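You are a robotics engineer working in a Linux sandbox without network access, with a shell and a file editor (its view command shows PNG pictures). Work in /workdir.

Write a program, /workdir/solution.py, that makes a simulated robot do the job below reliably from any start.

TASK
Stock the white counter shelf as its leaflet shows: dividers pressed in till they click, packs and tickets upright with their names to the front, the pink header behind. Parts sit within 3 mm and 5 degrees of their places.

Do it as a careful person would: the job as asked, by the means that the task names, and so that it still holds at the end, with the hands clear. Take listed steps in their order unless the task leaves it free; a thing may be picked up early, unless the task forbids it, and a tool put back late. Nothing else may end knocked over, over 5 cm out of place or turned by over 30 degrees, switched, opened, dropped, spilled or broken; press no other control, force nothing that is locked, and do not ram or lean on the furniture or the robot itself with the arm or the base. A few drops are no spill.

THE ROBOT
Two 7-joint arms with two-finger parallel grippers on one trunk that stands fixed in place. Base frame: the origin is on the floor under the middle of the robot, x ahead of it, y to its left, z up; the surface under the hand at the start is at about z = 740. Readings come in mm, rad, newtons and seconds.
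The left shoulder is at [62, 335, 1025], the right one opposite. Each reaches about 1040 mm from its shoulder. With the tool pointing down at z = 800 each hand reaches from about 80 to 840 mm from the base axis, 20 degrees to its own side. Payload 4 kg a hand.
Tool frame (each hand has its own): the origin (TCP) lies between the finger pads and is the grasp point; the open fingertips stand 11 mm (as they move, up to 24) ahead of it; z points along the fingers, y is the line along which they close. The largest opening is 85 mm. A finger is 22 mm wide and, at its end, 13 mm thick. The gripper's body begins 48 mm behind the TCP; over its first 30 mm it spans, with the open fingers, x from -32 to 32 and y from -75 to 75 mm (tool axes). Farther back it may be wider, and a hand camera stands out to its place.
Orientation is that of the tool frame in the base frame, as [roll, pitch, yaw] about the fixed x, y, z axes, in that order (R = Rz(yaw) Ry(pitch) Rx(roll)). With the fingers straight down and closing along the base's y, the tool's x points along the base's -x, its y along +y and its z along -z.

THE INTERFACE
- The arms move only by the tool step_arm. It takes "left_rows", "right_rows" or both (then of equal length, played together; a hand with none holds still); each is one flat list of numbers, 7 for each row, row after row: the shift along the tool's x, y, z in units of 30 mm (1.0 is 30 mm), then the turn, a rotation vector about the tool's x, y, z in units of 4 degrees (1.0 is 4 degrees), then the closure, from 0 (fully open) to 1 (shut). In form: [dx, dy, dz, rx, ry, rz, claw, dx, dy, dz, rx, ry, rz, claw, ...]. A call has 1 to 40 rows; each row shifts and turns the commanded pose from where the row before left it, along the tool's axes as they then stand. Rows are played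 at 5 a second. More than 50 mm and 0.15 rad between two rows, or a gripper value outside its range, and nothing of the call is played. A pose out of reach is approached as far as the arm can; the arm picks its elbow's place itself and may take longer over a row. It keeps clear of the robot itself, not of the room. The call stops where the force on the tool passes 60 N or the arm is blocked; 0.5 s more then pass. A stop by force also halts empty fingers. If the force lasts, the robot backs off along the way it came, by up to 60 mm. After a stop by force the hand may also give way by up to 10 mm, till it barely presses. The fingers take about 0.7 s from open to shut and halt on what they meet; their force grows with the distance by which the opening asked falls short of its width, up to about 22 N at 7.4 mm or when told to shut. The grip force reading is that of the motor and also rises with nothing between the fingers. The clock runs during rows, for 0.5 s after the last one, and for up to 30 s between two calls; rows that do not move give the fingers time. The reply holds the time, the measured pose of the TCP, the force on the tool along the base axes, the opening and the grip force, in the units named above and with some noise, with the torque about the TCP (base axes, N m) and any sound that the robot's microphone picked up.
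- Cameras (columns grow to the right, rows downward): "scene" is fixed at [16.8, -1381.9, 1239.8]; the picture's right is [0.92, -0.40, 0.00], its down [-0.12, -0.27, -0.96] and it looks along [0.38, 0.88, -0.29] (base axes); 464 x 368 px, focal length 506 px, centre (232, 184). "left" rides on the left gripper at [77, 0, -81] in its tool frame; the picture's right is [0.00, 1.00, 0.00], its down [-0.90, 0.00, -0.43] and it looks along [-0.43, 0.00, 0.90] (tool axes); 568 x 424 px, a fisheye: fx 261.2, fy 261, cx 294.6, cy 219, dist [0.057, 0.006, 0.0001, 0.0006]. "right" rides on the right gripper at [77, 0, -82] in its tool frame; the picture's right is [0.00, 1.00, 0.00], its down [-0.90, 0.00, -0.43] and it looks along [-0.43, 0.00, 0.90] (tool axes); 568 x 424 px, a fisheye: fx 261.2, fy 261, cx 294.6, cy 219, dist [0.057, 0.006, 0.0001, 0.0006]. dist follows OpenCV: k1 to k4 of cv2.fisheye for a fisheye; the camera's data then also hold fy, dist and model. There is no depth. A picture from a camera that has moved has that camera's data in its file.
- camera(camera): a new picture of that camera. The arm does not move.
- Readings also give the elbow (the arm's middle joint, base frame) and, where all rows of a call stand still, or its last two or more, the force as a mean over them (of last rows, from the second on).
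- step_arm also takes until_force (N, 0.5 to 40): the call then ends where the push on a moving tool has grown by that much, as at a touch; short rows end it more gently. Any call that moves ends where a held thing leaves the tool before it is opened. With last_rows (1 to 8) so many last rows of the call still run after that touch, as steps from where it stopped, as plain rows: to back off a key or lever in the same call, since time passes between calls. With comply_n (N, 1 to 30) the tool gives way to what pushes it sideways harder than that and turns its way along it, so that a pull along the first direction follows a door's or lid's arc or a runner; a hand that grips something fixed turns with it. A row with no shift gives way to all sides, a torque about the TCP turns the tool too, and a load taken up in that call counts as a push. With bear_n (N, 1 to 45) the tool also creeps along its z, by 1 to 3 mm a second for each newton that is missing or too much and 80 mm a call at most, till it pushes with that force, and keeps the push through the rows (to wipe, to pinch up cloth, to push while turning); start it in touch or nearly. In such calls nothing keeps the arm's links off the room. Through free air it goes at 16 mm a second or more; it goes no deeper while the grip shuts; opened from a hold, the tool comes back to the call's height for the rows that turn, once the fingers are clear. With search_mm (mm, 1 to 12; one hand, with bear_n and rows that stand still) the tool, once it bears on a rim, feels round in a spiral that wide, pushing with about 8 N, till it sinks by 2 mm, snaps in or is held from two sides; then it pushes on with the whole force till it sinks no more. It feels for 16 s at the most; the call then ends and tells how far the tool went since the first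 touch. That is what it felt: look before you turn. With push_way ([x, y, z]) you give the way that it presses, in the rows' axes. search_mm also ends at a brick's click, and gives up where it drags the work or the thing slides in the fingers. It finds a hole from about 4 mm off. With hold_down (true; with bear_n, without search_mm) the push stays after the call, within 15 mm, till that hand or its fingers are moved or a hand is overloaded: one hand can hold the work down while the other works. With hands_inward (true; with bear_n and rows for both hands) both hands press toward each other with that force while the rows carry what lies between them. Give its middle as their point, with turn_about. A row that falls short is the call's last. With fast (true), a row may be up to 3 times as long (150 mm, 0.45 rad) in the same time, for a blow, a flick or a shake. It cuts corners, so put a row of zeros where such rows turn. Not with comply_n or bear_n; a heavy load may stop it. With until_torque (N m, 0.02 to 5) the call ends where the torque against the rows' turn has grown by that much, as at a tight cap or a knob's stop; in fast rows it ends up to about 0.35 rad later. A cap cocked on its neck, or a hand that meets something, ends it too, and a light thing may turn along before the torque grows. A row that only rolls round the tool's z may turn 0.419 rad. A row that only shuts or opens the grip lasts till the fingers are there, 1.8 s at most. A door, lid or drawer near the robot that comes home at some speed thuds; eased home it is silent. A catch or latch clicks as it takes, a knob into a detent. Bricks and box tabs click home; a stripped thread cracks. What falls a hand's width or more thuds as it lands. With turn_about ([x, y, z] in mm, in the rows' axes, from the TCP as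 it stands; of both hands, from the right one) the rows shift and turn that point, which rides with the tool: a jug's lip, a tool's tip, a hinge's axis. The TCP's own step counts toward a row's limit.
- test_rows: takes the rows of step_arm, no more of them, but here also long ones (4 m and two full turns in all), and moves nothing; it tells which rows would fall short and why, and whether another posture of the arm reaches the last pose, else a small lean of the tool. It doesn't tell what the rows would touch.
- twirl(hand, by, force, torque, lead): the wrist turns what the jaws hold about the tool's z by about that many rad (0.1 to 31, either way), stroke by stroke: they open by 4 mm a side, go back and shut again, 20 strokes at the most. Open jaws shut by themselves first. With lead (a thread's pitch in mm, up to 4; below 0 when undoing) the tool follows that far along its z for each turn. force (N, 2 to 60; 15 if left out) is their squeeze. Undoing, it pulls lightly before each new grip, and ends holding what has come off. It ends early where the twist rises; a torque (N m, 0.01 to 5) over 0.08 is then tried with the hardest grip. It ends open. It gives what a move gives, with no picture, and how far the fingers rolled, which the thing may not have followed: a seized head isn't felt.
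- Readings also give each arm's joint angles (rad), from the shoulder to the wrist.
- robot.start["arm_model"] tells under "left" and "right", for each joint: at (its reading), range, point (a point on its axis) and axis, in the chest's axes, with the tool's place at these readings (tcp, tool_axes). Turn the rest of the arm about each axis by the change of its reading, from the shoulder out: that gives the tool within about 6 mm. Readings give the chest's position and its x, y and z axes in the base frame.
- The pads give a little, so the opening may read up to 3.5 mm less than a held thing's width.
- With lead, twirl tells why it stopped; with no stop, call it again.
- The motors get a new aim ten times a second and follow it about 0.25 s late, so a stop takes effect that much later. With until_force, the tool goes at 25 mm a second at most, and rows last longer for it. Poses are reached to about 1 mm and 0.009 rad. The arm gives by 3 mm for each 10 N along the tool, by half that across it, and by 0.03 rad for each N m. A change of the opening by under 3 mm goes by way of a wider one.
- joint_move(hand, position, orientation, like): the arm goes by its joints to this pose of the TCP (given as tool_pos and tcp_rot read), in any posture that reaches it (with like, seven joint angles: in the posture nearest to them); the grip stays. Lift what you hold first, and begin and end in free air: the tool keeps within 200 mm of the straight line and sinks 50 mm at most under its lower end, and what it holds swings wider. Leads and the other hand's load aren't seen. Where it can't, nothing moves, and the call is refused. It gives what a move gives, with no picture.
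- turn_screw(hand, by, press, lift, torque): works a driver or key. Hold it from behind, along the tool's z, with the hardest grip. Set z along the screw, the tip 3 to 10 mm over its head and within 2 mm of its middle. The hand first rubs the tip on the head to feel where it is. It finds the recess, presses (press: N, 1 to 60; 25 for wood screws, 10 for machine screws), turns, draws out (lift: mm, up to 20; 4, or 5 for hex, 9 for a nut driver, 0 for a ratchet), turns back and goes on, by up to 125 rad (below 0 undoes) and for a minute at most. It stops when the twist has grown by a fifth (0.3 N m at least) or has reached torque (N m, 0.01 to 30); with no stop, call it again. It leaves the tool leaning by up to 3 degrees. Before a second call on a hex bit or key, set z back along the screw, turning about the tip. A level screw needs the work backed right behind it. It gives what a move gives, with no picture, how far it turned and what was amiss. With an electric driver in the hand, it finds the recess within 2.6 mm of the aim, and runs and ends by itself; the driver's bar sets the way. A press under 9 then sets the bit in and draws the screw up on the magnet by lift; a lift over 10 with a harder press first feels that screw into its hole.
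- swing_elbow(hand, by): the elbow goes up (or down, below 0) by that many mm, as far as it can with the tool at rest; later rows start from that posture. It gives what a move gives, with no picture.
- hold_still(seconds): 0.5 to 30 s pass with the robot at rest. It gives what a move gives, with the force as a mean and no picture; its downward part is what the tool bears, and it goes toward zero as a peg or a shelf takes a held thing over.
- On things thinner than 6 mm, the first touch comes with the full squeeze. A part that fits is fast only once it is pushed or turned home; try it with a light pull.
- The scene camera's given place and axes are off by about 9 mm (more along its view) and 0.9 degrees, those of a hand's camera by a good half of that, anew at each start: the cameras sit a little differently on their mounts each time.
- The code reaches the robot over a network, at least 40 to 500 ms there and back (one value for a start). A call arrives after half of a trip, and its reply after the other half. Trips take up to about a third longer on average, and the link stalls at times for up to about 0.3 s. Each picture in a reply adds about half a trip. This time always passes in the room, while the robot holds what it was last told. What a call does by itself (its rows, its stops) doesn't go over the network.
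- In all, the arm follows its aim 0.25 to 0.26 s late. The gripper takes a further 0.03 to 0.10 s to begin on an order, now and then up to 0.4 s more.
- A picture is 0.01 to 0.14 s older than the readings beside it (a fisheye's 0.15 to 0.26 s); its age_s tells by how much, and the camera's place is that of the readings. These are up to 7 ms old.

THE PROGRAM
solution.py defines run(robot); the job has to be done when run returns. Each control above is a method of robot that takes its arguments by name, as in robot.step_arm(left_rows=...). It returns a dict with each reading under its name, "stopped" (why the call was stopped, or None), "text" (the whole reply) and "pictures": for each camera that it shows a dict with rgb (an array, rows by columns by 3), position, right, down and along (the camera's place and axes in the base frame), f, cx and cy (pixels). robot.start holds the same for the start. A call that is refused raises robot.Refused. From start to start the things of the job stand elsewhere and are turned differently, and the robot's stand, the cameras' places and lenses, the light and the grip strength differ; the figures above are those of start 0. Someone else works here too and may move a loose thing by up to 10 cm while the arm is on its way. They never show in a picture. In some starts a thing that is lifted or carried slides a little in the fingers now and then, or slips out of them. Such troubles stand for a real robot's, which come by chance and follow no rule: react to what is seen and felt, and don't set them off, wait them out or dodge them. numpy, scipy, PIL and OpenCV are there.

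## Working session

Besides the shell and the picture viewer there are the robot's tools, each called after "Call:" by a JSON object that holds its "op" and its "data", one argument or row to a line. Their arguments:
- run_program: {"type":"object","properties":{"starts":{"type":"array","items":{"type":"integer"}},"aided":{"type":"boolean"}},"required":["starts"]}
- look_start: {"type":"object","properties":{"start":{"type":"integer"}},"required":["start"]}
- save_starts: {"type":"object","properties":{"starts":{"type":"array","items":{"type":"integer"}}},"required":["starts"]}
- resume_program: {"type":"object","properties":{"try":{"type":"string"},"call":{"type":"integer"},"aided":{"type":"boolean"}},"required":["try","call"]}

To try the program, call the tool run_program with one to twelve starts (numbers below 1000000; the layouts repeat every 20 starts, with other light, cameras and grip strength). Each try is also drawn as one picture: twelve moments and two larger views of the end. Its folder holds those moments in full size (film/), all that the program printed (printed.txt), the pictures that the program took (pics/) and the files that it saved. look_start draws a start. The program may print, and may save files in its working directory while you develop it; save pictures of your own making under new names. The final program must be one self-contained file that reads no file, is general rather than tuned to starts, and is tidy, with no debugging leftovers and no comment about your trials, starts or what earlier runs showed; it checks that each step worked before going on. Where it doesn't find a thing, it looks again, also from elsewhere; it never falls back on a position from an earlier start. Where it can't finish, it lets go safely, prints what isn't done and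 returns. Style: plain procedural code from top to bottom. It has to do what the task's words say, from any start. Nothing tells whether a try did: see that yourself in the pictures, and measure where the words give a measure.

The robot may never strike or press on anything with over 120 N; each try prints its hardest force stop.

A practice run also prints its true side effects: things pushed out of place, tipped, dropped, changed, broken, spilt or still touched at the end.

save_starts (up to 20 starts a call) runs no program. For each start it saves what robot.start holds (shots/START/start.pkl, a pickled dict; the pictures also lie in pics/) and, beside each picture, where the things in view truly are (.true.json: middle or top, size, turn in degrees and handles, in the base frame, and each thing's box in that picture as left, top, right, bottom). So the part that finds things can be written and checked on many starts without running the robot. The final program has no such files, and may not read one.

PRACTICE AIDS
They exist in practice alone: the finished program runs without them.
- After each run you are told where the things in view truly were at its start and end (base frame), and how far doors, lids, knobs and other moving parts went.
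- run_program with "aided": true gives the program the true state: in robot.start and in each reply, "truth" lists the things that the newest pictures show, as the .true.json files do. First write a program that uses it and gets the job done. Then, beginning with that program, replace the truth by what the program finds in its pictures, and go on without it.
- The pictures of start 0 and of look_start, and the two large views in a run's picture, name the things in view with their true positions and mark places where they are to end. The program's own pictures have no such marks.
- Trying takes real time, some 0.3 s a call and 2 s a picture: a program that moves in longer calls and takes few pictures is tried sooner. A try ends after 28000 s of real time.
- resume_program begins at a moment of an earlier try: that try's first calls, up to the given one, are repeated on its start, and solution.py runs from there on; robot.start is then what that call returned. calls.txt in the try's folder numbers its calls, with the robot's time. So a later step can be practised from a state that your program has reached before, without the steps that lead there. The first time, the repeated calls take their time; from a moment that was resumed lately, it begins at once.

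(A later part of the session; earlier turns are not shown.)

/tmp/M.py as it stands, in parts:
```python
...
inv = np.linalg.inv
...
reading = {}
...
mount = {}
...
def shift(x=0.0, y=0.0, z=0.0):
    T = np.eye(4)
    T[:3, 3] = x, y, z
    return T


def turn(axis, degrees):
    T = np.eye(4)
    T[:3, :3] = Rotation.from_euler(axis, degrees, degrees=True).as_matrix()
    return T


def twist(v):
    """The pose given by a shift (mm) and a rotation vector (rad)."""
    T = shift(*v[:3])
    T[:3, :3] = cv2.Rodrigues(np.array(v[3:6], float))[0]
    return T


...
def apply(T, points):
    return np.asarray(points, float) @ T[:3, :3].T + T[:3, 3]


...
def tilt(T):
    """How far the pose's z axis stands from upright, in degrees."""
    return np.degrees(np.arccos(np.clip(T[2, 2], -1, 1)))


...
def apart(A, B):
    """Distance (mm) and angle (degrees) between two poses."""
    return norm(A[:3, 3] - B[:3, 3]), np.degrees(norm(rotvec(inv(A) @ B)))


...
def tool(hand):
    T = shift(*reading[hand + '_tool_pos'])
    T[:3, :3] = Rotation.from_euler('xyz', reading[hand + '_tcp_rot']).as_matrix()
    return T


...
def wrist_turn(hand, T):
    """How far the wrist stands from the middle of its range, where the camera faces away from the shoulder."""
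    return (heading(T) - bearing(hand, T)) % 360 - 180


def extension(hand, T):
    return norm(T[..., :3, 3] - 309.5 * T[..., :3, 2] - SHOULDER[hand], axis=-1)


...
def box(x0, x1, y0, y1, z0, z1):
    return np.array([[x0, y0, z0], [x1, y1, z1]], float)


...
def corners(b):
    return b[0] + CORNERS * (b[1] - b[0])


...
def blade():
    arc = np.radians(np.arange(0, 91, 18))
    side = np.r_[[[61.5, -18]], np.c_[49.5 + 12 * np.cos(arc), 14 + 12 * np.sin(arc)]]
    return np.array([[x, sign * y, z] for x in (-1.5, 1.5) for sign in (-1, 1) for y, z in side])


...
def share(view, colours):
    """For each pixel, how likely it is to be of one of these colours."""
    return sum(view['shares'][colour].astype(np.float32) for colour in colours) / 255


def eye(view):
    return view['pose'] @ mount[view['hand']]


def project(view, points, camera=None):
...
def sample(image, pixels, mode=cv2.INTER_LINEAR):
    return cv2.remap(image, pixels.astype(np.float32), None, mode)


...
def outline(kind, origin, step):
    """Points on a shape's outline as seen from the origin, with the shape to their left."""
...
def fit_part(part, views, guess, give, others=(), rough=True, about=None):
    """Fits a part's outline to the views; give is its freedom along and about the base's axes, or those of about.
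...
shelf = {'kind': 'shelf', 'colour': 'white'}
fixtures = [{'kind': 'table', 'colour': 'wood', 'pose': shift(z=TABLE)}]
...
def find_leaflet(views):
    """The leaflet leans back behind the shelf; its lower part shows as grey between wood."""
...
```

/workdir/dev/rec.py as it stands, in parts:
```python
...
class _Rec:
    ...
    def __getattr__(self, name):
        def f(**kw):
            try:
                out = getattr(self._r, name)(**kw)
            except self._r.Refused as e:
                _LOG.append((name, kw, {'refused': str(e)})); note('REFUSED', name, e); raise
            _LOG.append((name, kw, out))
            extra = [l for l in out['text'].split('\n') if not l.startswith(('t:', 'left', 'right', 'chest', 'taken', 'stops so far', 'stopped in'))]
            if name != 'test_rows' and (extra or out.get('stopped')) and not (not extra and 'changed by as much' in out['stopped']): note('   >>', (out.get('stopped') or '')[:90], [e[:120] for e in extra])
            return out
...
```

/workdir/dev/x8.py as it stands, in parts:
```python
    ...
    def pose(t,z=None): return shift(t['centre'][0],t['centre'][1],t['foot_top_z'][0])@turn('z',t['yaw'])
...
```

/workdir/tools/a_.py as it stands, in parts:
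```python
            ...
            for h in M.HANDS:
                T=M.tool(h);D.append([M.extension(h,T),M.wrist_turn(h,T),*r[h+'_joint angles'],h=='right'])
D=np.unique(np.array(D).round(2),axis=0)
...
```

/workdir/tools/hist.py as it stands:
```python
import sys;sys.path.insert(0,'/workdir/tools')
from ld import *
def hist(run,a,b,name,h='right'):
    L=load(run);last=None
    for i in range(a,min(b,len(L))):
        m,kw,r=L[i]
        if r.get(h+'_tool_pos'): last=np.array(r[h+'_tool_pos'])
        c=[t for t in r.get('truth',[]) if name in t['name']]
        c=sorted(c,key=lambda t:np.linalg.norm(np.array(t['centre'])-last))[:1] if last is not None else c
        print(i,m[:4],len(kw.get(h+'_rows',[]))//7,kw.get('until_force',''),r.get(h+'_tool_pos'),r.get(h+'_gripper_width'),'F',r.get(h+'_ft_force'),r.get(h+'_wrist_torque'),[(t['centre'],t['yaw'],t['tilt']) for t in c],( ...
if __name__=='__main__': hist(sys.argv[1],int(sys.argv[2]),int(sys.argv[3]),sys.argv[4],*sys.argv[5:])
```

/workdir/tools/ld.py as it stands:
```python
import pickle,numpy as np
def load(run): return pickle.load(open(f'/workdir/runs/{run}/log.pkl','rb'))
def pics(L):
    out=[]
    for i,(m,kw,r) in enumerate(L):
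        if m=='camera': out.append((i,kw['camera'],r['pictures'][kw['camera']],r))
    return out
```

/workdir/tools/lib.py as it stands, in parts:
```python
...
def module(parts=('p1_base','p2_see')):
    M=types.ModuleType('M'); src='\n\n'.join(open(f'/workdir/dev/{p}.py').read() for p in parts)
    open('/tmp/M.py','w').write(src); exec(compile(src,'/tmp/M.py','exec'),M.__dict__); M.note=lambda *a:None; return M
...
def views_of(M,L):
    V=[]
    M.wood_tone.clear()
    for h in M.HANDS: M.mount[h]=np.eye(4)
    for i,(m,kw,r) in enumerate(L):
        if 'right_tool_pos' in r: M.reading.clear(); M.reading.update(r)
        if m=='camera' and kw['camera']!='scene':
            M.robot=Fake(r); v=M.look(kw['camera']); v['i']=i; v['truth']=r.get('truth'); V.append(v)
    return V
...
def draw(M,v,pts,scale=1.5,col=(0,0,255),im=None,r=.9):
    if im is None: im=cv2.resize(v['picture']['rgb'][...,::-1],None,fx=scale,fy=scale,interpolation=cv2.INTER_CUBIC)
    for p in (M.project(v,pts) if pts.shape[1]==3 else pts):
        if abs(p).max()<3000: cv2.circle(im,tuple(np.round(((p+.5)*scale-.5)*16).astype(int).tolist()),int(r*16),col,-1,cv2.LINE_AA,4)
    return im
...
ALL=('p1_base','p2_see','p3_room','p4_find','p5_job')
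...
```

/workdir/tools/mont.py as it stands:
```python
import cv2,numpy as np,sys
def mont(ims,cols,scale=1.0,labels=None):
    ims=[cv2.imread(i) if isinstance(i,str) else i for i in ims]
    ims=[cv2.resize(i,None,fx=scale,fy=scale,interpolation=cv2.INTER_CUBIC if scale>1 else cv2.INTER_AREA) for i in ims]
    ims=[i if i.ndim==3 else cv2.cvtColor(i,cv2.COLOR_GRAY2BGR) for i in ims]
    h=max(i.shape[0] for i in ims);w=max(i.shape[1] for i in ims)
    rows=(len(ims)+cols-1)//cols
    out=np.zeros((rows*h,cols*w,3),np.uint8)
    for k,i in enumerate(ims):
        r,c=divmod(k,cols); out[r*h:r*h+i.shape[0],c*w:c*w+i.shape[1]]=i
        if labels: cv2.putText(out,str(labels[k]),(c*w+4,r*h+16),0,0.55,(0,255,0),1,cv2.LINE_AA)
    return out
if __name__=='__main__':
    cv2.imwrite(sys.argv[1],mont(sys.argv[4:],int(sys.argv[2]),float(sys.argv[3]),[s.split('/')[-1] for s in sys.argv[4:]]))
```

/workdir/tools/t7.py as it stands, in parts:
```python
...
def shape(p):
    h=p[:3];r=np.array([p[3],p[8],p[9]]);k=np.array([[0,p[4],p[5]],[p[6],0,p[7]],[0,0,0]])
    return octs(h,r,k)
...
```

```bash
cd /workdir && for s in 0 2; do echo == $s; grep -vE "^\[[0-9]+\] (fits|shelf|leaflet)" runs/015_start$s/notes.txt | tail -n +17 | cut -c1-150 | sed 's/stopped in row.*as much as was asked; the//' | head -75; done
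```

```text
== 0
[60] match pink header False [292.46, -474.11, 779.0] -89.98 0.0 0.84 0.99 [2.23, 1.63, 2.22, 1.62]
[60] match mixed ticket False [287.28, -76.8, 766.0] -89.78 0.0 0.89 0.96 [2.25, 1.65, 2.2, 1.59]
[60] match mixed ticket False [287.03, -1.67, 766.0] -89.79 0.0 0.88 0.98 [2.26, 1.65]
[60] match mixed ticket False [286.37, 73.83, 766.0] -89.78 0.0 0.61 0.78 [1.78, 1.22, 1.69, 1.12]
[60] match mixed ticket False [286.84, 148.09, 766.0] -90.1 0.0 0.54 0.95 [1.89, 1.28, 1.88, 1.28]
[60] match divider False [324.76, -244.93, 766.0] -89.07 0.0 0.67 0.84 [1.51, 1.49, 1.49, 1.47]
[60] match divider False [291.51, -304.45, 766.0] -104.08 0.0 0.5 0.76 [1.26, 1.25, 1.24, 1.25]
[60] match divider False [307.16, -184.76, 766.0] 77.35 0.0 0.4 0.71 [1.1, 1.11, 1.02, 1.02]
[64] hover divider [0.12, 0.96, 0.0] 0.08 0.97 0.42 T[-0.4, -0.9, 0.0] y-0 t0
[67] closed divider right [-0.11, 0.26, -0.4] 3.2 [0.4, 0.7, -0.1]
[67] route divider [334.84, -161.03] 40.0 40.0 40.0
[70] RELEASED divider
[71] MISHAP released
[72] DROPPED divider [334.03, -161.44, 841.19] 0.0 NOW [345.0, -174.0, 766.0] yaw -60.0 tilt 0
[83] match divider False [344.98, -172.98, 766.0] -59.77 0.0 0.6 0.7 [1.3, 1.3, 1.29, 1.3]
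[83] match divider True [346.24, -171.34, 763.81] 121.06 4.17 0.72 0.7 [1.42, 1.42]
[83] again divider [346.24, -171.34, 763.81] 121.06 4.17 0.71 T[-1.6, 2.6, 2.0] y-1 t0
[86] hover divider [-0.95, 1.29, -0.08] -1.06 0.91 0.29 T[-0.7, 1.3, 2.1] y-0 t0
[89] closed divider right [-0.39, 0.32, 0.07] 3.3 [-0.5, 0.4, 0.2]
[89] route divider [334.84, -161.03] 40.0 40.0 40.0
[94] set down True [0.62, 0.32, 1.73] T[1.0, 1.6, 4.0] y-0 t4
[105] match divider False [331.79, -161.12, 766.0] -59.37 0.0 0.65 0.67 [1.32, 1.32, 1.3, 1.3]
[105] match divider True [333.0, -159.27, 763.64] -58.21 3.74 0.77 0.71 [1.47, 1.48, 1.33, 1.32]
[105] again divider [333.0, -159.27, 763.64] -58.21 3.74 0.74 T[1.8, -2.4, 2.2] y-1 t0
[108] hover divider [1.1, -1.18, -0.06] -1.27 0.92 0.34 T[0.7, -1.2, 2.3] y0 t0
[114] closed divider right [-0.08, 0.22, 0.41] 3.6 [0.2, 0.4, 0.3]
[114] route divider [332.4, -160.7] 40.0 40.0 40.0
[122] set down True [-1.56, 0.53, 0.59] T[-1.3, -0.2, 3.0] y0 t2
[133] match divider False [332.98, -159.74, 766.0] -58.21 0.0 0.63 0.64 [1.26, 1.27]
[133] match divider True [332.09, -158.05, 768.95] 121.74 4.93 0.75 0.62 [1.36, 1.36]
[133] again divider [332.98, -159.74, 766.0] -58.21 0.0 0.63 T[0.2, -0.1, 0.0] y0 t0
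[136] hover divider [-0.08, -0.12, 0.0] -0.06 0.96 0.47 T[0.3, -0.0, 0.0] y0 t0
[142] closed divider right [-0.65, -0.01, 1.4] 3.5 [-0.8, -0.6, 0.0]
[142] route divider [334.84, -161.03] 40.0 40.0 40.0
[151] mouth divider 0 0 22.8 [1.17, 0.29, 22.8] T[0.7, -2.6, 9.0] y0 t8
[158] mouth divider 0 1.1 22.7 [0.5, 1.68, 22.7] T[0.7, -1.6, 8.0] y0 t8
[165] mouth divider 0 -1.1 23.1 [0.01, -0.37, 23.1] T[0.8, -3.6, 9.0] y0 t8
[169] mouth divider 1.3 0 22.7 [0.31, 0.54, 22.7] T[0.7, -2.6, 8.0] y0 t8
[176] mouth divider -1.3 0 22.9 [-0.64, 2.29, 22.9] T[-0.4, -0.6, 8.0] y0 t8
[183] mouth divider 0 2.2 22.8 [0.72, 2.11, 22.8] T[0.6, -0.6, 8.0] y0 t8
[187] mouth divider 0 -2.2 23.2 [-0.22, -0.84, 23.2] T[-0.2, -3.6, 9.0] y0 t8
[194] mouth divider 0 0 23.0 [0.94, -0.07, 23.0] T[0.8, -3.6, 9.0] y0 t9
[201] mouth divider 2.5 0.6 22.9 [1.3, 0.7, 22.9] T[1.7, -2.5, 8.0] y0 t8
[206] mouth divider -2.5 0.6 23.2 [-1.97, 1.2, 23.2] T[-1.3, -1.7, 9.0] y0 t8
[213] mouth divider 0 3.3 22.3 [1.16, 4.14, 22.3] T[0.5, 1.4, 8.0] y0 t8
[220] mouth divider 0 -3.3 23.0 [0.15, -3.11, 23.01] T[-0.0, -6.6, 9.0] y0 t9
[221] MISHAP the divider did not go in
[223] route divider [491.44, -249.91] 103.0 40.0 40.0
[230] set down True [-0.04, 0.11, 14.0] T[0.2, -0.6, -0.0] y0 t0
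[241] match divider False [320.13, -174.95, 766.0] 87.13 0.0 0.55 0.77 [1.32, 1.31, 0.76, 0.76]
[241] match divider True [318.44, -175.38, 760.49] 87.01 0.89 0.64 0.66 [1.3, 1.3]
[241] again divider [320.13, -174.95, 766.0] 87.13 0.0 0.66 T[-1.1, 0.1, 0.0] y-0 t0
[244] hover divider [-0.17, -0.01, 0.0] -0.04 0.97 0.55 T[-0.9, 0.1, 0.0] y-0 t0
[246] closed divider right [-0.48, -0.25, -0.2] 3.2 [-0.3, 0.1, 1.4]
[246] route divider [320.11, -175.45] 40.0 40.0 40.0
[255] mouth divider 0 0 1.1 [0.26, -0.39, 1.1] T[-0.6, -0.4, 1.0] y0 t0
[260]    >>  ['heard: snap']
[262] pressed -0.28 ['snap'] T[-0.6, 0.6, 0.0] y0 t0
[269] hover divider [-0.54, -0.79, 0.0] 0.03 0.97 0.45 T[0.6, 1.0, 0.0] y0 t0
[274] closed divider right [-0.03, -0.2, 0.1] 3.3 [0.6, -0.1, 0.1]
[274] route divider [408.03, -163.94] 40.0 40.0 40.0
[277] RELEASED divider
[278] MISHAP released
[279] DROPPED divider [407.2, -163.18, 857.92] 0.0 NOW [400.0, -169.0, 782.0] yaw -69.0 tilt 18
[290] match divider False [403.04, -169.73, 766.0] 110.23 0.0 0.57 0.3 [0.87, 0.86, 0.82, 0.85]
[290] match divider True [401.73, -166.73, 780.81] -65.47 15.11 0.64 0.6 [1.23, 1.24, 1.19, 1.18]
[290] again divider [401.73, -166.73, 780.81] -65.47 15.11 0.62 T[1.6, -2.2, 1.5] y-4 t18
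[299] match divider False [403.59, -170.76, 766.0] -71.58 0.0 0.58 0.3 [0.88, 0.88, 0.83, 0.83]
[299] match divider True [401.48, -166.89, 780.6] -65.65 15.05 0.62 0.6 [1.21, 1.22, 1.1, 1.12]
[299] again divider [401.48, -166.89, 780.6] -65.65 15.05 0.61 T[1.5, -1.8, 1.7] y-3 t18
[302] hover divider [1.45, -0.13, -0.17] -1.22 0.86 0.48 T[0.1, -1.7, 1.8] y-2 t18
[306] closed divider right [-0.61, -0.06, -0.1] 3.2 [-0.1, -0.2, -0.1]
[306] route divider [402.08, -168.26] 40.0 40.0 40.0
[314] set down True [0.42, 0.11, 0.49] T[0.4, -2.0, 3.0] y1 t3
[325] match divider False [362.59, -163.17, 766.0] -21.32 0.0 0.49 0.71 [1.19, 1.2, 0.86, 0.85]
== 2
[59] match pink header False [292.56, -374.27, 779.0] -89.97 0.0 0.84 0.98 [2.22, 1.63, 2.21, 1.62]
[59] match mixed ticket False [287.41, 22.98, 766.0] -89.37 0.0 0.81 0.88 [2.09, 1.45, 1.62, 1.07]
[59] match mixed ticket False [286.92, 173.41, 766.0] -90.23 0.0 0.62 0.96 [1.65, 1.09, 1.97, 1.37]
[59] match mixed ticket False [284.58, 98.1, 766.0] -89.65 0.0 0.74 0.51 [1.61, 1.05, 1.65, 1.1]
[59] match mixed ticket False [287.01, 248.2, 766.0] -90.45 0.0 0.6 0.96 [1.96, 1.36, 1.95, 1.36]
[59] match divider False [303.37, -149.01, 766.0] -88.16 0.0 0.87 0.81 [1.66, 1.66, 1.68, 1.67]
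[59] match divider False [291.48, -221.35, 766.0] 88.32 0.0 0.89 0.77 [1.65, 1.66, 1.66, 1.66]
[59] match divider False [294.18, -80.0, 766.0] 62.61 0.0 0.62 0.85 [1.47, 1.47, 1.4, 1.39]
[63] hover divider [-0.64, -0.31, 0.0] 0.16 0.99 0.69 T[0.6, -0.1, 0.0] y-0 t0
[66] closed divider right [0.12, 0.29, -0.2] 3.4 [-0.6, 0.0, -0.1]
[66] route divider [303.02, -147.93] 40.0 40.0 40.0
[69] RELEASED divider
[70] MISHAP released
[71] DROPPED divider [319.07, -163.03, 840.92] 0.0 NOW [320.0, -178.0, 744.0] yaw 92.0 tilt 96
[82] match divider False [196.9, -122.22, 766.0] 0.71 0.0 0.42 0.37 [0.79, 0.77, 0.76, 0.75]
[82] match divider True [322.59, -177.83, 744.68] -87.89 97.08 0.54 0.75 [1.24, 1.29, 0.77, 0.7]
[82] again divider [322.59, -177.83, 744.68] -87.89 97.08 0.64 T[0.7, -2.6, 0.2] y-0 t96
[86] hover divider [0.31, -1.82, -2.46] 0.32 0.46 0.32 T[0.4, -0.7, 2.6] y2 t96
[86] MISHAP the divider is not where it was
[97] match divider False [196.49, -137.25, 766.0] 1.01 0.0 0.42 0.29 [0.71, 0.71, 0.68, 0.67]
[97] match divider True [194.75, -137.19, 766.35] 1.03 4.81 0.43 0.4 [0.83, 0.8, 0.79, 0.78]
[97] again divider [194.75, -137.19, 766.35] 1.03 4.81 0.41 T[100.0, 55.4, -7.1] y62 t0
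[106] match divider False [196.84, -182.03, 766.0] 179.68 0.0 0.22 0.37 [0.59, 0.59, 0.28, 0.27]
[106] match divider True [176.76, -179.73, 762.83] 0.02 125.07 0.24 0.34 [0.25, 0.25, 0.58, 0.48]
[106] again divider [196.84, -182.03, 766.0] 179.68 0.0 0.29 T[-123.1, -4.7, -22.0] y-88 t96
[115] match divider False [126.49, -412.56, 766.0] 93.99 0.0 0.43 0.21 [0.64, 0.64, 0.55, 0.54]
[115] match divider True [143.53, -410.27, 711.37] 173.44 69.31 0.45 0.29 [0.74, 0.67, 0.59, 0.6]
[115] again divider [143.53, -410.27, 711.37] 173.44 69.31 0.37 T[-192.2, -207.4, -78.7] y-81 t96
[124] match divider False [71.91, -436.3, 766.0] 15.27 0.0 0.32 0.12 [0.44, 0.44, 0.4, 0.39]
[124] match divider True [139.69, -436.71, 747.88] -89.52 104.32 0.36 0.32 [0.67, 0.68, 0.45, 0.45]
[124] again divider [139.69, -436.71, 747.88] -89.52 104.32 0.34 T[67.8, 182.5, -248.1] y2 t96
[124] MISHAP the divider was not found
[127] hover divider [-0.07, 0.48, 0.0] -0.01 0.97 0.64 T[-0.0, -0.3, 0.0] y0 t0
[129] closed divider right [-0.35, 0.57, -0.4] 3.1 [-0.6, -0.7, 0.5]
[129] route divider [293.97, -79.37] 40.0 40.0 40.0
[132] RELEASED divider
[133] MISHAP released
[134] DROPPED divider [413.5, -29.54, 858.4] 0.0 NOW [399.0, -29.0, 785.0] yaw -64.0 tilt 20
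[144] match divider False [402.42, -25.57, 766.0] 118.45 0.0 0.59 0.28 [0.88, 0.87, 0.78, 0.8]
[144] match divider True [398.54, -28.91, 784.72] 117.87 20.82 0.74 0.75 [1.49, 1.46, 1.37, 1.39]
[144] again divider [398.54, -28.91, 784.72] 117.87 20.82 0.75 T[-0.3, -0.4, 0.1] y-2 t20
[147] hover divider [0.23, 0.47, 0.2] -0.06 0.95 0.7 T[-0.5, -0.9, -0.1] y-2 t20
[149] closed divider right [0.15, 0.64, -0.17] 3.4 [0.1, 0.5, 0.2]
[149] route divider [398.51, -28.25] 40.0 40.0 40.0
[153] set down True [-0.11, 0.01, 0.57] T[-0.3, 0.3, 1.0] y0 t1
[164] match divider False [348.99, -28.7, 766.0] -18.25 0.0 0.64 0.81 [1.44, 1.45, 1.44, 1.44]
[164] match divider True [348.87, -27.36, 764.78] 162.33 2.95 0.72 0.69 [1.41, 1.4, 1.41, 1.39]
[164] again divider [348.99, -28.7, 766.0] -18.25 0.0 0.72 T[0.1, -0.3, 0.0] y0 t0
[167] hover divider [0.11, -0.42, 0.0] -0.11 0.99 0.73 T[-0.0, 0.1, 0.0] y0 t0
[170] closed divider right [-0.33, 0.38, -0.0] 3.3 [-0.1, -0.3, 0.0]
[170] route divider [492.14, -57.55] 40.0 40.0 40.0
[177] mouth divider 0 0 1.0 [0.14, -0.15, 1.0] T[0.6, -0.1, 1.0] y-0 t0
[182]    >>  ['heard: snap']
[184] pressed -0.08 ['snap'] T[0.5, -1.1, 0.0] y-0 t0
[191] hover divider [0.62, 0.64, 0.0] 0.08 0.99 0.6 T[43.5, -27.9, -22.0] y4 t96
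[193] closed divider right [-0.74, 0.13, -0.1] 3.4 [0.8, 0.0, 0.1]
[193] route divider [363.58, -58.37] 40.0 40.0 40.0
[201] mouth divider 0 0 6.3 [-0.32, -0.73, 6.3] T[-96.9, 1.3, 0.0] y-0 t0
[202]    >>  ['heard: snap']
[203] deeper -0.0
[210] pressed -0.08 ['snap'] T[-96.9, 1.3, 0.0] y-0 t0
[217] hover white pack [-0.38, 0.37, 0.0] -0.06 0.88 0.83 T[1.0, -0.6, 0.2] y0 t0
[221] closed white pack right [-0.69, 0.22, 0.15] 43.7 [0.3, 1.1, 0.2]
[221] route white pack [414.52, -336.99] 40.0 40.0 40.0
[223] MISHAP the right hand fell short
[225] route white pack [408.88, -341.1] 40.0 40.0 40.0
[230] set down True [-0.05, -0.06, 0.4] T[0.0, 0.2, 0.2] y0 t0
[241] match white pack False [407.96, -340.91, 775.75] -89.93 0.0 0.87 0.88 [1.5, 2.63, 1.5, 2.63]
[241] match white pack True [408.1, -340.86, 775.5] -89.98 0.6 0.87 0.87 [1.52, 2.63, 1.53, 1.54, 1.52, 1.54]
[241] again white pack [407.96, -340.91, 775.75] -89.93 0.0 0.87 T[0.1, 0.0, 0.2] y-0 t0
[245] hover white pack [-0.45, -0.19, 0.0] -0.3 0.84 0.79 T[0.5, 0.2, 0.2] y0 t0
[250] closed white pack right [-0.25, 0.47, 0.15] 43.6 [0.2, -0.8, -0.1]
[250] route white pack [407.99, -340.48] 40.0 40.0 40.0
[260] set down True [-0.74, 0.16, 0.5] T[0.6, -0.0, 0.2] y-0 t1
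[266] pushed white pack False [0.18, 0.35, 0.14] T[0.5, 0.1, 0.2] y-0 t0
```

```bash
cd /workdir/tools && cat > t15.py <<'E'
from lib import *
import re
M=module(ALL)
from scipy.spatial.transform import Rotation as R
for run in sys.argv[1:]:
    L=load(run)
    for line in open(f'/workdir/runs/{run}/notes.txt'):
        if 'fell short' in line and 'MISHAP' in line:
            i=int(line[1:line.index(']')]);h='right' if 'right hand' in line else 'left'
            j=max(k for k in range(i) if h+'_tool_pos' in L[k][2])
            M.reading.update(L[j][2]);T=M.tool(h);T0=T
            rows=np.reshape(L[i][1][h+'_rows'],(-1,7));ex=[]
            for r in rows: T=T@M.twist(np.r_[r[:3]*30,np.radians(r[3:6]*4)]);ex.append(M.extension(h,T))
            M.reading.update(L[i][2]);E=M.tool(h)
            print(run,i,len(rows),'from',T0[:3,3].round(),'aim',T[:3,3].round(),'tilt',round(M.tilt(T)),'w',round(M.wrist_turn(h,T)),'ext',round(min(ex)),round(ex[-1]),'off',np.round(M.apart(E,T),1),L[i][2][h+'_joint angles'],[l[:100] for l in L[i][2]['text'].split('\n') if not l.startswith(('t:', 'left', 'right', 'chest', 'taken', 'stops so far'))])
E
python t15.py 015_start2 015_start6 015_start11; python - <<'E'
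import pickle
L=pickle.load(open('/workdir/runs/015_start2/log.pkl','rb'))
print([j['range'] for j in L[0][2]['arm_model']['right']['joints']] if 'joints' in L[0][2]['arm_model']['right'] else L[0][2]['arm_model']['right'])
E
python hist.py 015_start0 141 152 divider | cut -c1-170
```

```text
015_start2 223 13 from [ 408. -340.  839.] aim [ 382. -340.  829.] tilt 138 w 91 ext 118 118 off [13.8 20.8] [0.042, 0.319, 0.11, 2.531, 0.579, -0.094, 1.038] []
015_start6 189 8 from [613. -97. 827.] aim [613. -98. 817.] tilt 180 w 69 ext 609 609 off [9.7 0.1] [0.211, 0.93, -0.393, 1.182, 0.353, 1.093, 0.983] []
015_start6 190 8 from [614. -97. 827.] aim [614. -97. 880.] tilt 180 w 69 ext 612 623 off [10.3  0.5] [0.209, 0.883, -0.405, 1.131, 0.332, 1.197, 1.002] []
015_start11 68 11 from [ 362. -183.  813.] aim [ 352. -186.  811.] tilt 152 w 77 ext 197 197 off [3.3 9. ] [0.597, 0.4, 0.061, 2.531, -0.634, -0.129, 1.911] []
015_start11 268 8 from [ 510. -102.  827.] aim [ 510. -102.  817.] tilt 180 w 63 ext 515 515 off [9.6 0.5] [0.621, 0.703, 0.253, 1.618, -0.225, 0.843, 1.307] []
015_start11 269 8 from [ 510. -101.  826.] aim [ 510. -101.  880.] tilt 180 w 63 ext 516 529 off [9.9 0.4] [0.63, 0.639, 0.262, 1.571, -0.194, 0.956, 1.276] []
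015_start11 297 8 from [ 510. -102.  827.] aim [ 510. -102.  817.] tilt 180 w 63 ext 515 515 off [9.5 0.2] [0.59, 0.702, 0.194, 1.614, -0.164, 0.84, 1.255] []
015_start11 298 8 from [ 510. -102.  826.] aim [ 510. -102.  880.] tilt 180 w 63 ext 517 530 off [8.6 0.6] [0.59, 0.632, 0.197, 1.567, -0.136, 0.956, 1.241] []
015_start11 328 8 from [ 510. -101.  827.] aim [ 510. -102.  817.] tilt 180 w 63 ext 515 515 off [9.5 0.4] [0.55, 0.7, 0.136, 1.613, -0.122, 0.834, 1.22] []
015_start11 329 8 from [ 510. -102.  826.] aim [ 510. -102.  880.] tilt 180 w 63 ext 517 530 off [9.9 0.4] [0.55, 0.635, 0.138, 1.564, -0.101, 0.951, 1.203] []
015_start11 362 8 from [ 511. -103.  827.] aim [ 510. -102.  817.] tilt 180 w 63 ext 515 515 off [9.5 0.5] [0.532, 0.702, 0.099, 1.606, -0.077, 0.84, 1.178] []
015_start11 363 8 from [ 510. -102.  826.] aim [ 510. -102.  880.] tilt 180 w 63 ext 518 531 off [11.1  0.5] [0.529, 0.639, 0.098, 1.557, -0.061, 0.956, 1.169] []
{'at': [0.04835, 0.60214, -0.67823, 1.25018, 0.36669, 1.4097, 2.44748], 'range': [[-3.05433, 3.05433], [-2.19911, 2.19911], [-3.05433, 3.05433], [0.03491, 2.53073], [-3.05433, 3.05433], [-2.04204, 2.04204], [-3.05433, 3.05433]], 'point': [[60.0, -330.0, -128.4], [60.3, -335.4, 0.0], [179.6, -336.0, 173.4], [295.1, -325.4, 349.0], [449.5, -188.7, 318.2], [529.7, -121.5, 301.3], [529.6, -121.0, 133.9]], 'axis': [[0.0, 0.0, 1.0], [-0.0484, 0.9988, 0.0], [-0.5658, -0.0274, -0.8241], [-0.5541, 0.7528, 0.3554], [-0.7578, -0.6328, 0.1589], [-0.6408, 0.7677, 0.0016], [-0.0001, -0.0021, 1.0]], 'slides': [False, False, False, False, False, False, False], 'tcp': [529.6, -120.7, -8.2], 'tool_axes': [[-1.0, -0.0014, -0.0001], [-0.0014, 1.0, 0.0021], [0.0001, 0.0021, -1.0]]}
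141 step 3  [333.4, -159.4, 789.4] 23.0 F [0.2, -0.8, 0.8] [0.02, 0.01, 0.0] [([333.0, -160.0, 766.0], -58.0, 0)]  
142 step 2  [333.3, -159.4, 789.2] 3.5 F [-0.8, -0.6, 0.0] [-0.02, 0.02, 0.0] [([333.0, -160.0, 766.0], -58.0, 0)]  
143 step 34  [493.8, -246.9, 830.8] 3.5 F [-0.2, 0.1, -0.5] [0.01, 0.01, 0.0] [([491.0, -247.0, 792.0], -93.0, 4)]  
144 step 4  [502.5, -246.6, 830.4] 3.5 F [-0.1, -0.2, 0.1] [-0.01, 0.02, 0.05] [([500.0, -247.0, 792.0], -93.0, 4)]  
145 step 3  [503.1, -247.3, 830.1] 3.5 F [0.8, -0.4, 0.1] [0.02, 0.0, 0.0] [([501.0, -247.0, 792.0], -93.0, 5)]  
146 step 3  [503.6, -247.2, 830.9] 3.5 F [0.4, 0.3, -0.4] [-0.01, 0.02, -0.01] [([501.0, -247.0, 793.0], -93.0, 4)]  
147 step 3  [502.2, -247.3, 831.0] 3.5 F [0.5, -0.6, -0.2] [0.03, 0.0, 0.0] [([499.0, -247.0, 792.0], -93.0, 4)]  
148 step 37 4 [502.7, -248.4, 826.3] 3.5 F [0.7, 0.1, 0.8] [0.0, 0.0, 0.0] [([500.0, -248.0, 788.0], -93.0, 6)] stopped in row 7  as was asked 
149 step 32 4 [502.4, -248.2, 824.6] 3.5 F [-1.2, -0.5, -1.4] [0.01, -0.05, 0.0] [([498.0, -248.0, 787.0], -93.0, 8)] stopped in row 7  as was asked 
150 step 31 4 [502.3, -248.7, 823.3] 3.5 F [0.0, 0.8, 0.4] [-0.01, -0.02, 0.0] [([498.0, -248.0, 786.0], -93.0, 8)] stopped in row 4  as was asked 
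151 step 29 4 [502.5, -248.6, 823.2] 3.5 F [0.0, -0.5, 0.7] [-0.01, 0.02, 0.02] [([499.0, -248.0, 786.0], -93.0, 8)] stopped in row 3  as was asked 
```

```bash
cd /workdir/tools && cat >> lib.py <<'E'
def state(M,run):
    """views, calibrated mounts from the notes, shelf"""
    import re,ast
    L=load(run);V=views_of(M,L)
    for line in open(f'/workdir/runs/{run}/notes.txt'):
        m=re.match(r'\[\d+\] shelf (left|right) (\[.*?\]) (\S+) (\S+) (\[.*?\]) (\[.*?\])',line)
        if m and float(m[4])>.74:
            T=M.twist(np.r_[ast.literal_eval(m[5]),np.array(ast.literal_eval(m[6]))/1000]);M.mount[m[1]]=T
            S=M.shift(*ast.literal_eval(m[2]),740)@M.turn('z',float(m[3]))
    M.shelf['pose']=S;M.fixtures[1:]=M.shelf,M.find_leaflet(V[:2])
    for v in V: v.pop('clear',None)
    return L,V,S
def crop(M,v,pose,kind,scale=3,half=(75,55),outline=True,extra=None):
    c=M.project(v,pose[None,:3,3])[0]
    pts,_=M.outline(kind,M.apply(M.inv(pose),M.eye(v)[:3,3]),4)
    im=draw(M,v,M.apply(pose,pts) if outline else np.zeros((0,3)),scale=scale,r=.8)
    if extra is not None: im=cv2.resize((255*extra).astype(np.uint8),im.shape[1::-1])[...,None].repeat(3,2)
    im=cv2.copyMakeBorder(im,600,600,600,600,0);x,y=(c*scale+600).astype(int);a,b=int(half[0]*scale),int(half[1]*scale)
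    return im[y-b:y+b,x-a:x+a]
E
cat > t16.py <<'E'
from lib import *
M=module(ALL)
L,V,S=state(M,'015_start2')
T=M.shift(320,-178,744.5)@M.turn('z',92)@M.turn('y',-96)
T2=M.shift(322.59, -177.83, 744.68)@M.turn('z',-87.89)@M.turn('y',97)
vs=[v for v in V if 72<v['i']<=86]
ims=[crop(M,v,T2,'divider',2,(85,65),outline=False) for v in vs]+[crop(M,v,T2,'divider',2,(85,65),extra=M.share(v,['black'])) for v in vs]
L,V,S=state(M,'015_start0')
T=M.shift(333,-159.7,766)@M.turn('z',-58.2)
vs=[v for v in V if 122<v['i']<=136]
ims+=[crop(M,v,T,'divider',2,(85,65)) for v in vs]
cv2.imwrite('/workdir/view/a.png',mont(ims,5,1))
E
python t16.py
```

```text
(no output)
```

View /workdir/view/a.png

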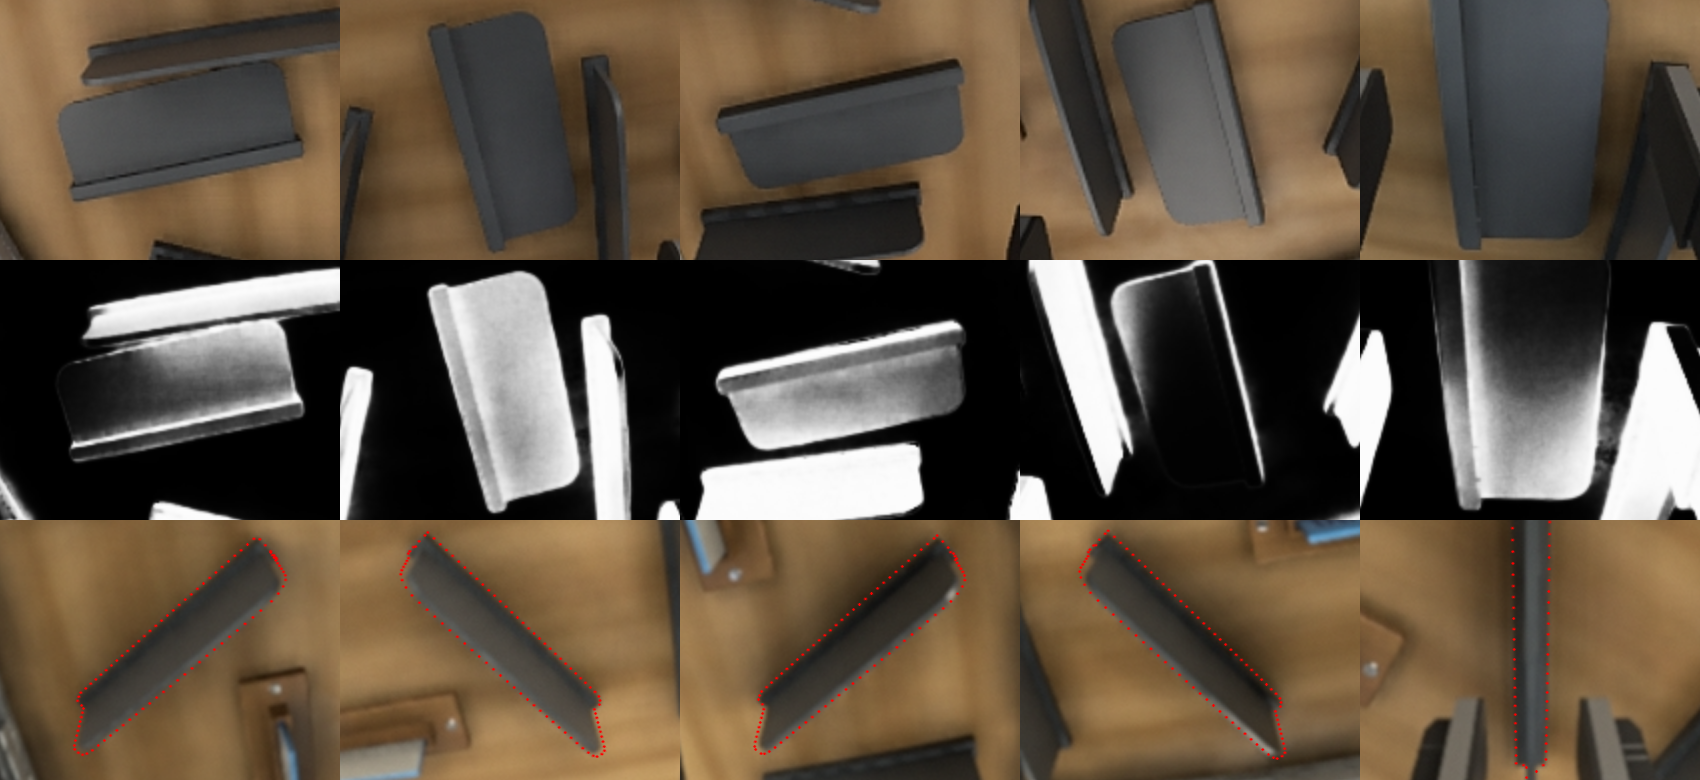

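```bash
cd /workdir/tools && python hist.py 015_start6 181 192 divider | cut -c1-190; grep -nE "^\[(17[0-9]|18[0-9]|19[0-9]|2[0-3][0-9])\]" ../runs/015_start6/notes.txt | grep -vE "fits|match" | cut -c1-130 | head -24
cat > t17.py <<'E'
from lib import *
M=module(ALL)
L,V,S=state(M,'015_start2')
vs=[v for v in V if 72<v['i']<=82]+[v for v in V if 87<v['i']<=97]
T=M.shift(320,-178,744.5)@M.turn('z',-88)@M.turn('y',96)
T,q=M.fit_part(dict(kind='divider',colour='black'),vs,T,[10,10,0,0,0,.2],rough=False);print(T[:3,3],q)
ims=[]
for v in vs[:4]:
    g=np.stack(np.meshgrid(np.linspace(-70,70,701),np.linspace(35,-35,351)),-1)
    pts=M.apply(T,np.dstack([0*g[...,0]-1.5,g[...,0],g[...,1]]))
    im=M.sample(v['picture']['rgb'],M.project(v,pts),cv2.INTER_CUBIC)[...,::-1].copy()
    for y,z in M.blade()[:,1:]: cv2.circle(im,(int((y+70)*5),int((35-z)*5)),2,(0,0,255),-1)
    o=M.apply(M.inv(T),M.eye(v)[:3,3]);c=M.corners(M.box(-6,6,-61.5,61.5,-26,-18));c=o+(c-o)*((-1.5-o[0])/(c[:,0]-o[0]))[:,None]
    for _,y,z in c: cv2.circle(im,(int((y+70)*5),int((35-z)*5)),2,(0,255,0),-1)
    ims.append(im)
cv2.imwrite('/workdir/view/a.png',mont(ims,2,1))
E
python t17.py
```

```text
181 step 9 10 [612.9, -97.1, 799.3] 3.1 F [-1.5, -1.3, -0.9] [-0.02, 0.05, -0.03] [([613.0, -97.0, 777.0], -88.0, 0)] stopped in row 8  as was asked pop
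182 step 2  [615.2, -97.0, 799.3] 12.1 F [-0.4, -0.2, 0.8] [0.01, -0.04, 0.03] [([613.0, -97.0, 777.0], -88.0, 0)]  
183 step 9  [615.1, -97.5, 838.4] 12.1 F [0.2, -0.2, 0.4] [0.02, -0.02, 0.02] [([613.0, -97.0, 777.0], -88.0, 0)]  
184 step 2  [615.1, -97.5, 838.3] 0.0 F [-0.2, -0.3, 1.1] [0.0, 0.01, 0.0] [([613.0, -97.0, 777.0], -88.0, 0)]  
185 step 31  [613.2, -97.4, 837.4] 0.0 F [0.4, 0.4, 0.0] [0.0, 0.01, -0.01] [([613.0, -97.0, 777.0], -88.0, 0)]  
186 step 15 10 [612.4, -97.7, 826.9] 0.0 F [-1.0, -0.5, 1.0] [0.0, 0.02, -0.01] [([613.0, -97.0, 777.0], -88.0, 0)] stopped in row 13  as was aske snap
187 step 8 10 [613.5, -96.9, 827.0] 0.0 F [0.1, -0.1, 0.4] [0.02, -0.01, 0.02] [([613.0, -97.0, 777.0], -88.0, 0)] stopped in row 6  as was asked pop
188 step 8 10 [613.2, -96.8, 827.0] 0.0 F [-0.1, -0.7, 1.0] [0.01, -0.01, -0.02] [([613.0, -97.0, 777.0], -88.0, 1)] stopped in row 6  as was asked 
189 step 8 20 [613.6, -96.8, 826.6] 0.0 F [-2.7, -0.3, 14.5] [-0.03, 0.1, -0.03] [([613.0, -97.0, 777.0], -88.0, 0)]  
190 step 8  [613.3, -98.8, 869.9] 0.0 F [0.7, 0.9, -0.1] [-0.01, 0.04, -0.01] [([612.0, -97.0, 777.0], -88.0, 0)]  
191 step 4  [613.2, -98.3, 880.3] 0.0 F [0.6, 0.7, -0.3] [0.02, -0.02, -0.01] [([612.0, -97.0, 777.0], -88.0, 0)]  
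75:[170] mouth divider 0 0 29.2 [-0.07, -0.38, 29.2] T[0.4, -0.1, 29.0] y0 t0
76:[179] mouth divider 0 1.1 15.0 [-0.69, 0.02, 15.0] T[-0.6, -0.1, 15.0] y0 t1
77:[180]    >> stopped in row 20 (right hand): the force on the tool changed by as much as was asked; the ['heard: snap']
78:[181]    >> stopped in row 8 (right hand): the force on the tool changed by as much as was asked; the  ['heard: pop']
79:[181] deeper 0.1
80:[186]    >> stopped in row 13 (right hand): the force on the tool changed by as much as was asked; the ['heard: snap']
81:[187]    >> stopped in row 6 (right hand): the force on the tool changed by as much as was asked; the  ['heard: pop']
82:[189] MISHAP the right hand fell short
83:[190] MISHAP the right hand fell short
86:[200] again divider [614.96, -97.4, 777.0] 91.87 0.0 0.73 T[0.5, 2.9, 0.0] y0 t0
88:[203] hover divider [-0.41, 0.83, 0.0] -0.17 0.93 0.7 T[0.9, 2.1, 0.0] y0 t0
89:[209]    >>  ['heard: snap']
90:[209] closed divider right [-0.03, -0.66, -0.9] 3.1 [-0.3, 3.5, 0.7]
91:[209] route divider [605.12, -97.83] 103.0 40.0 40.0
92:[210]    >>  ['heard: pop']
93:[213]    >> stopped in row 33 (right hand): the force on the tool changed by as much as was asked; the ['heard: snap']
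94:[214] mouth divider 0 0 -0.1 [-0.53, 1.08, -0.1] T[0.6, 0.1, 0.0] y0 t0
95:[221] pressed -0.08 ['snap', 'pop', 'snap', 'pop', 'snap', 'pop', 'snap'] T[0.6, 0.1, 0.0] y0 t0
96:[225] shelf check [-0.33, 0.22] 0.05 0.91
98:[229] hover divider [0.24, 0.8, 0.0] 0.12 0.97 0.59 T[52.3, 25.6, -22.0] y24 t96
99:[233] closed divider right [-0.17, 0.31, -0.1] 3.3 [-1.1, -0.5, -0.1]
100:[233] route divider [479.52, -87.84] 40.0 40.0 40.0
[ 320.191 -177.767  744.5  ] 0.7219343696027634
```

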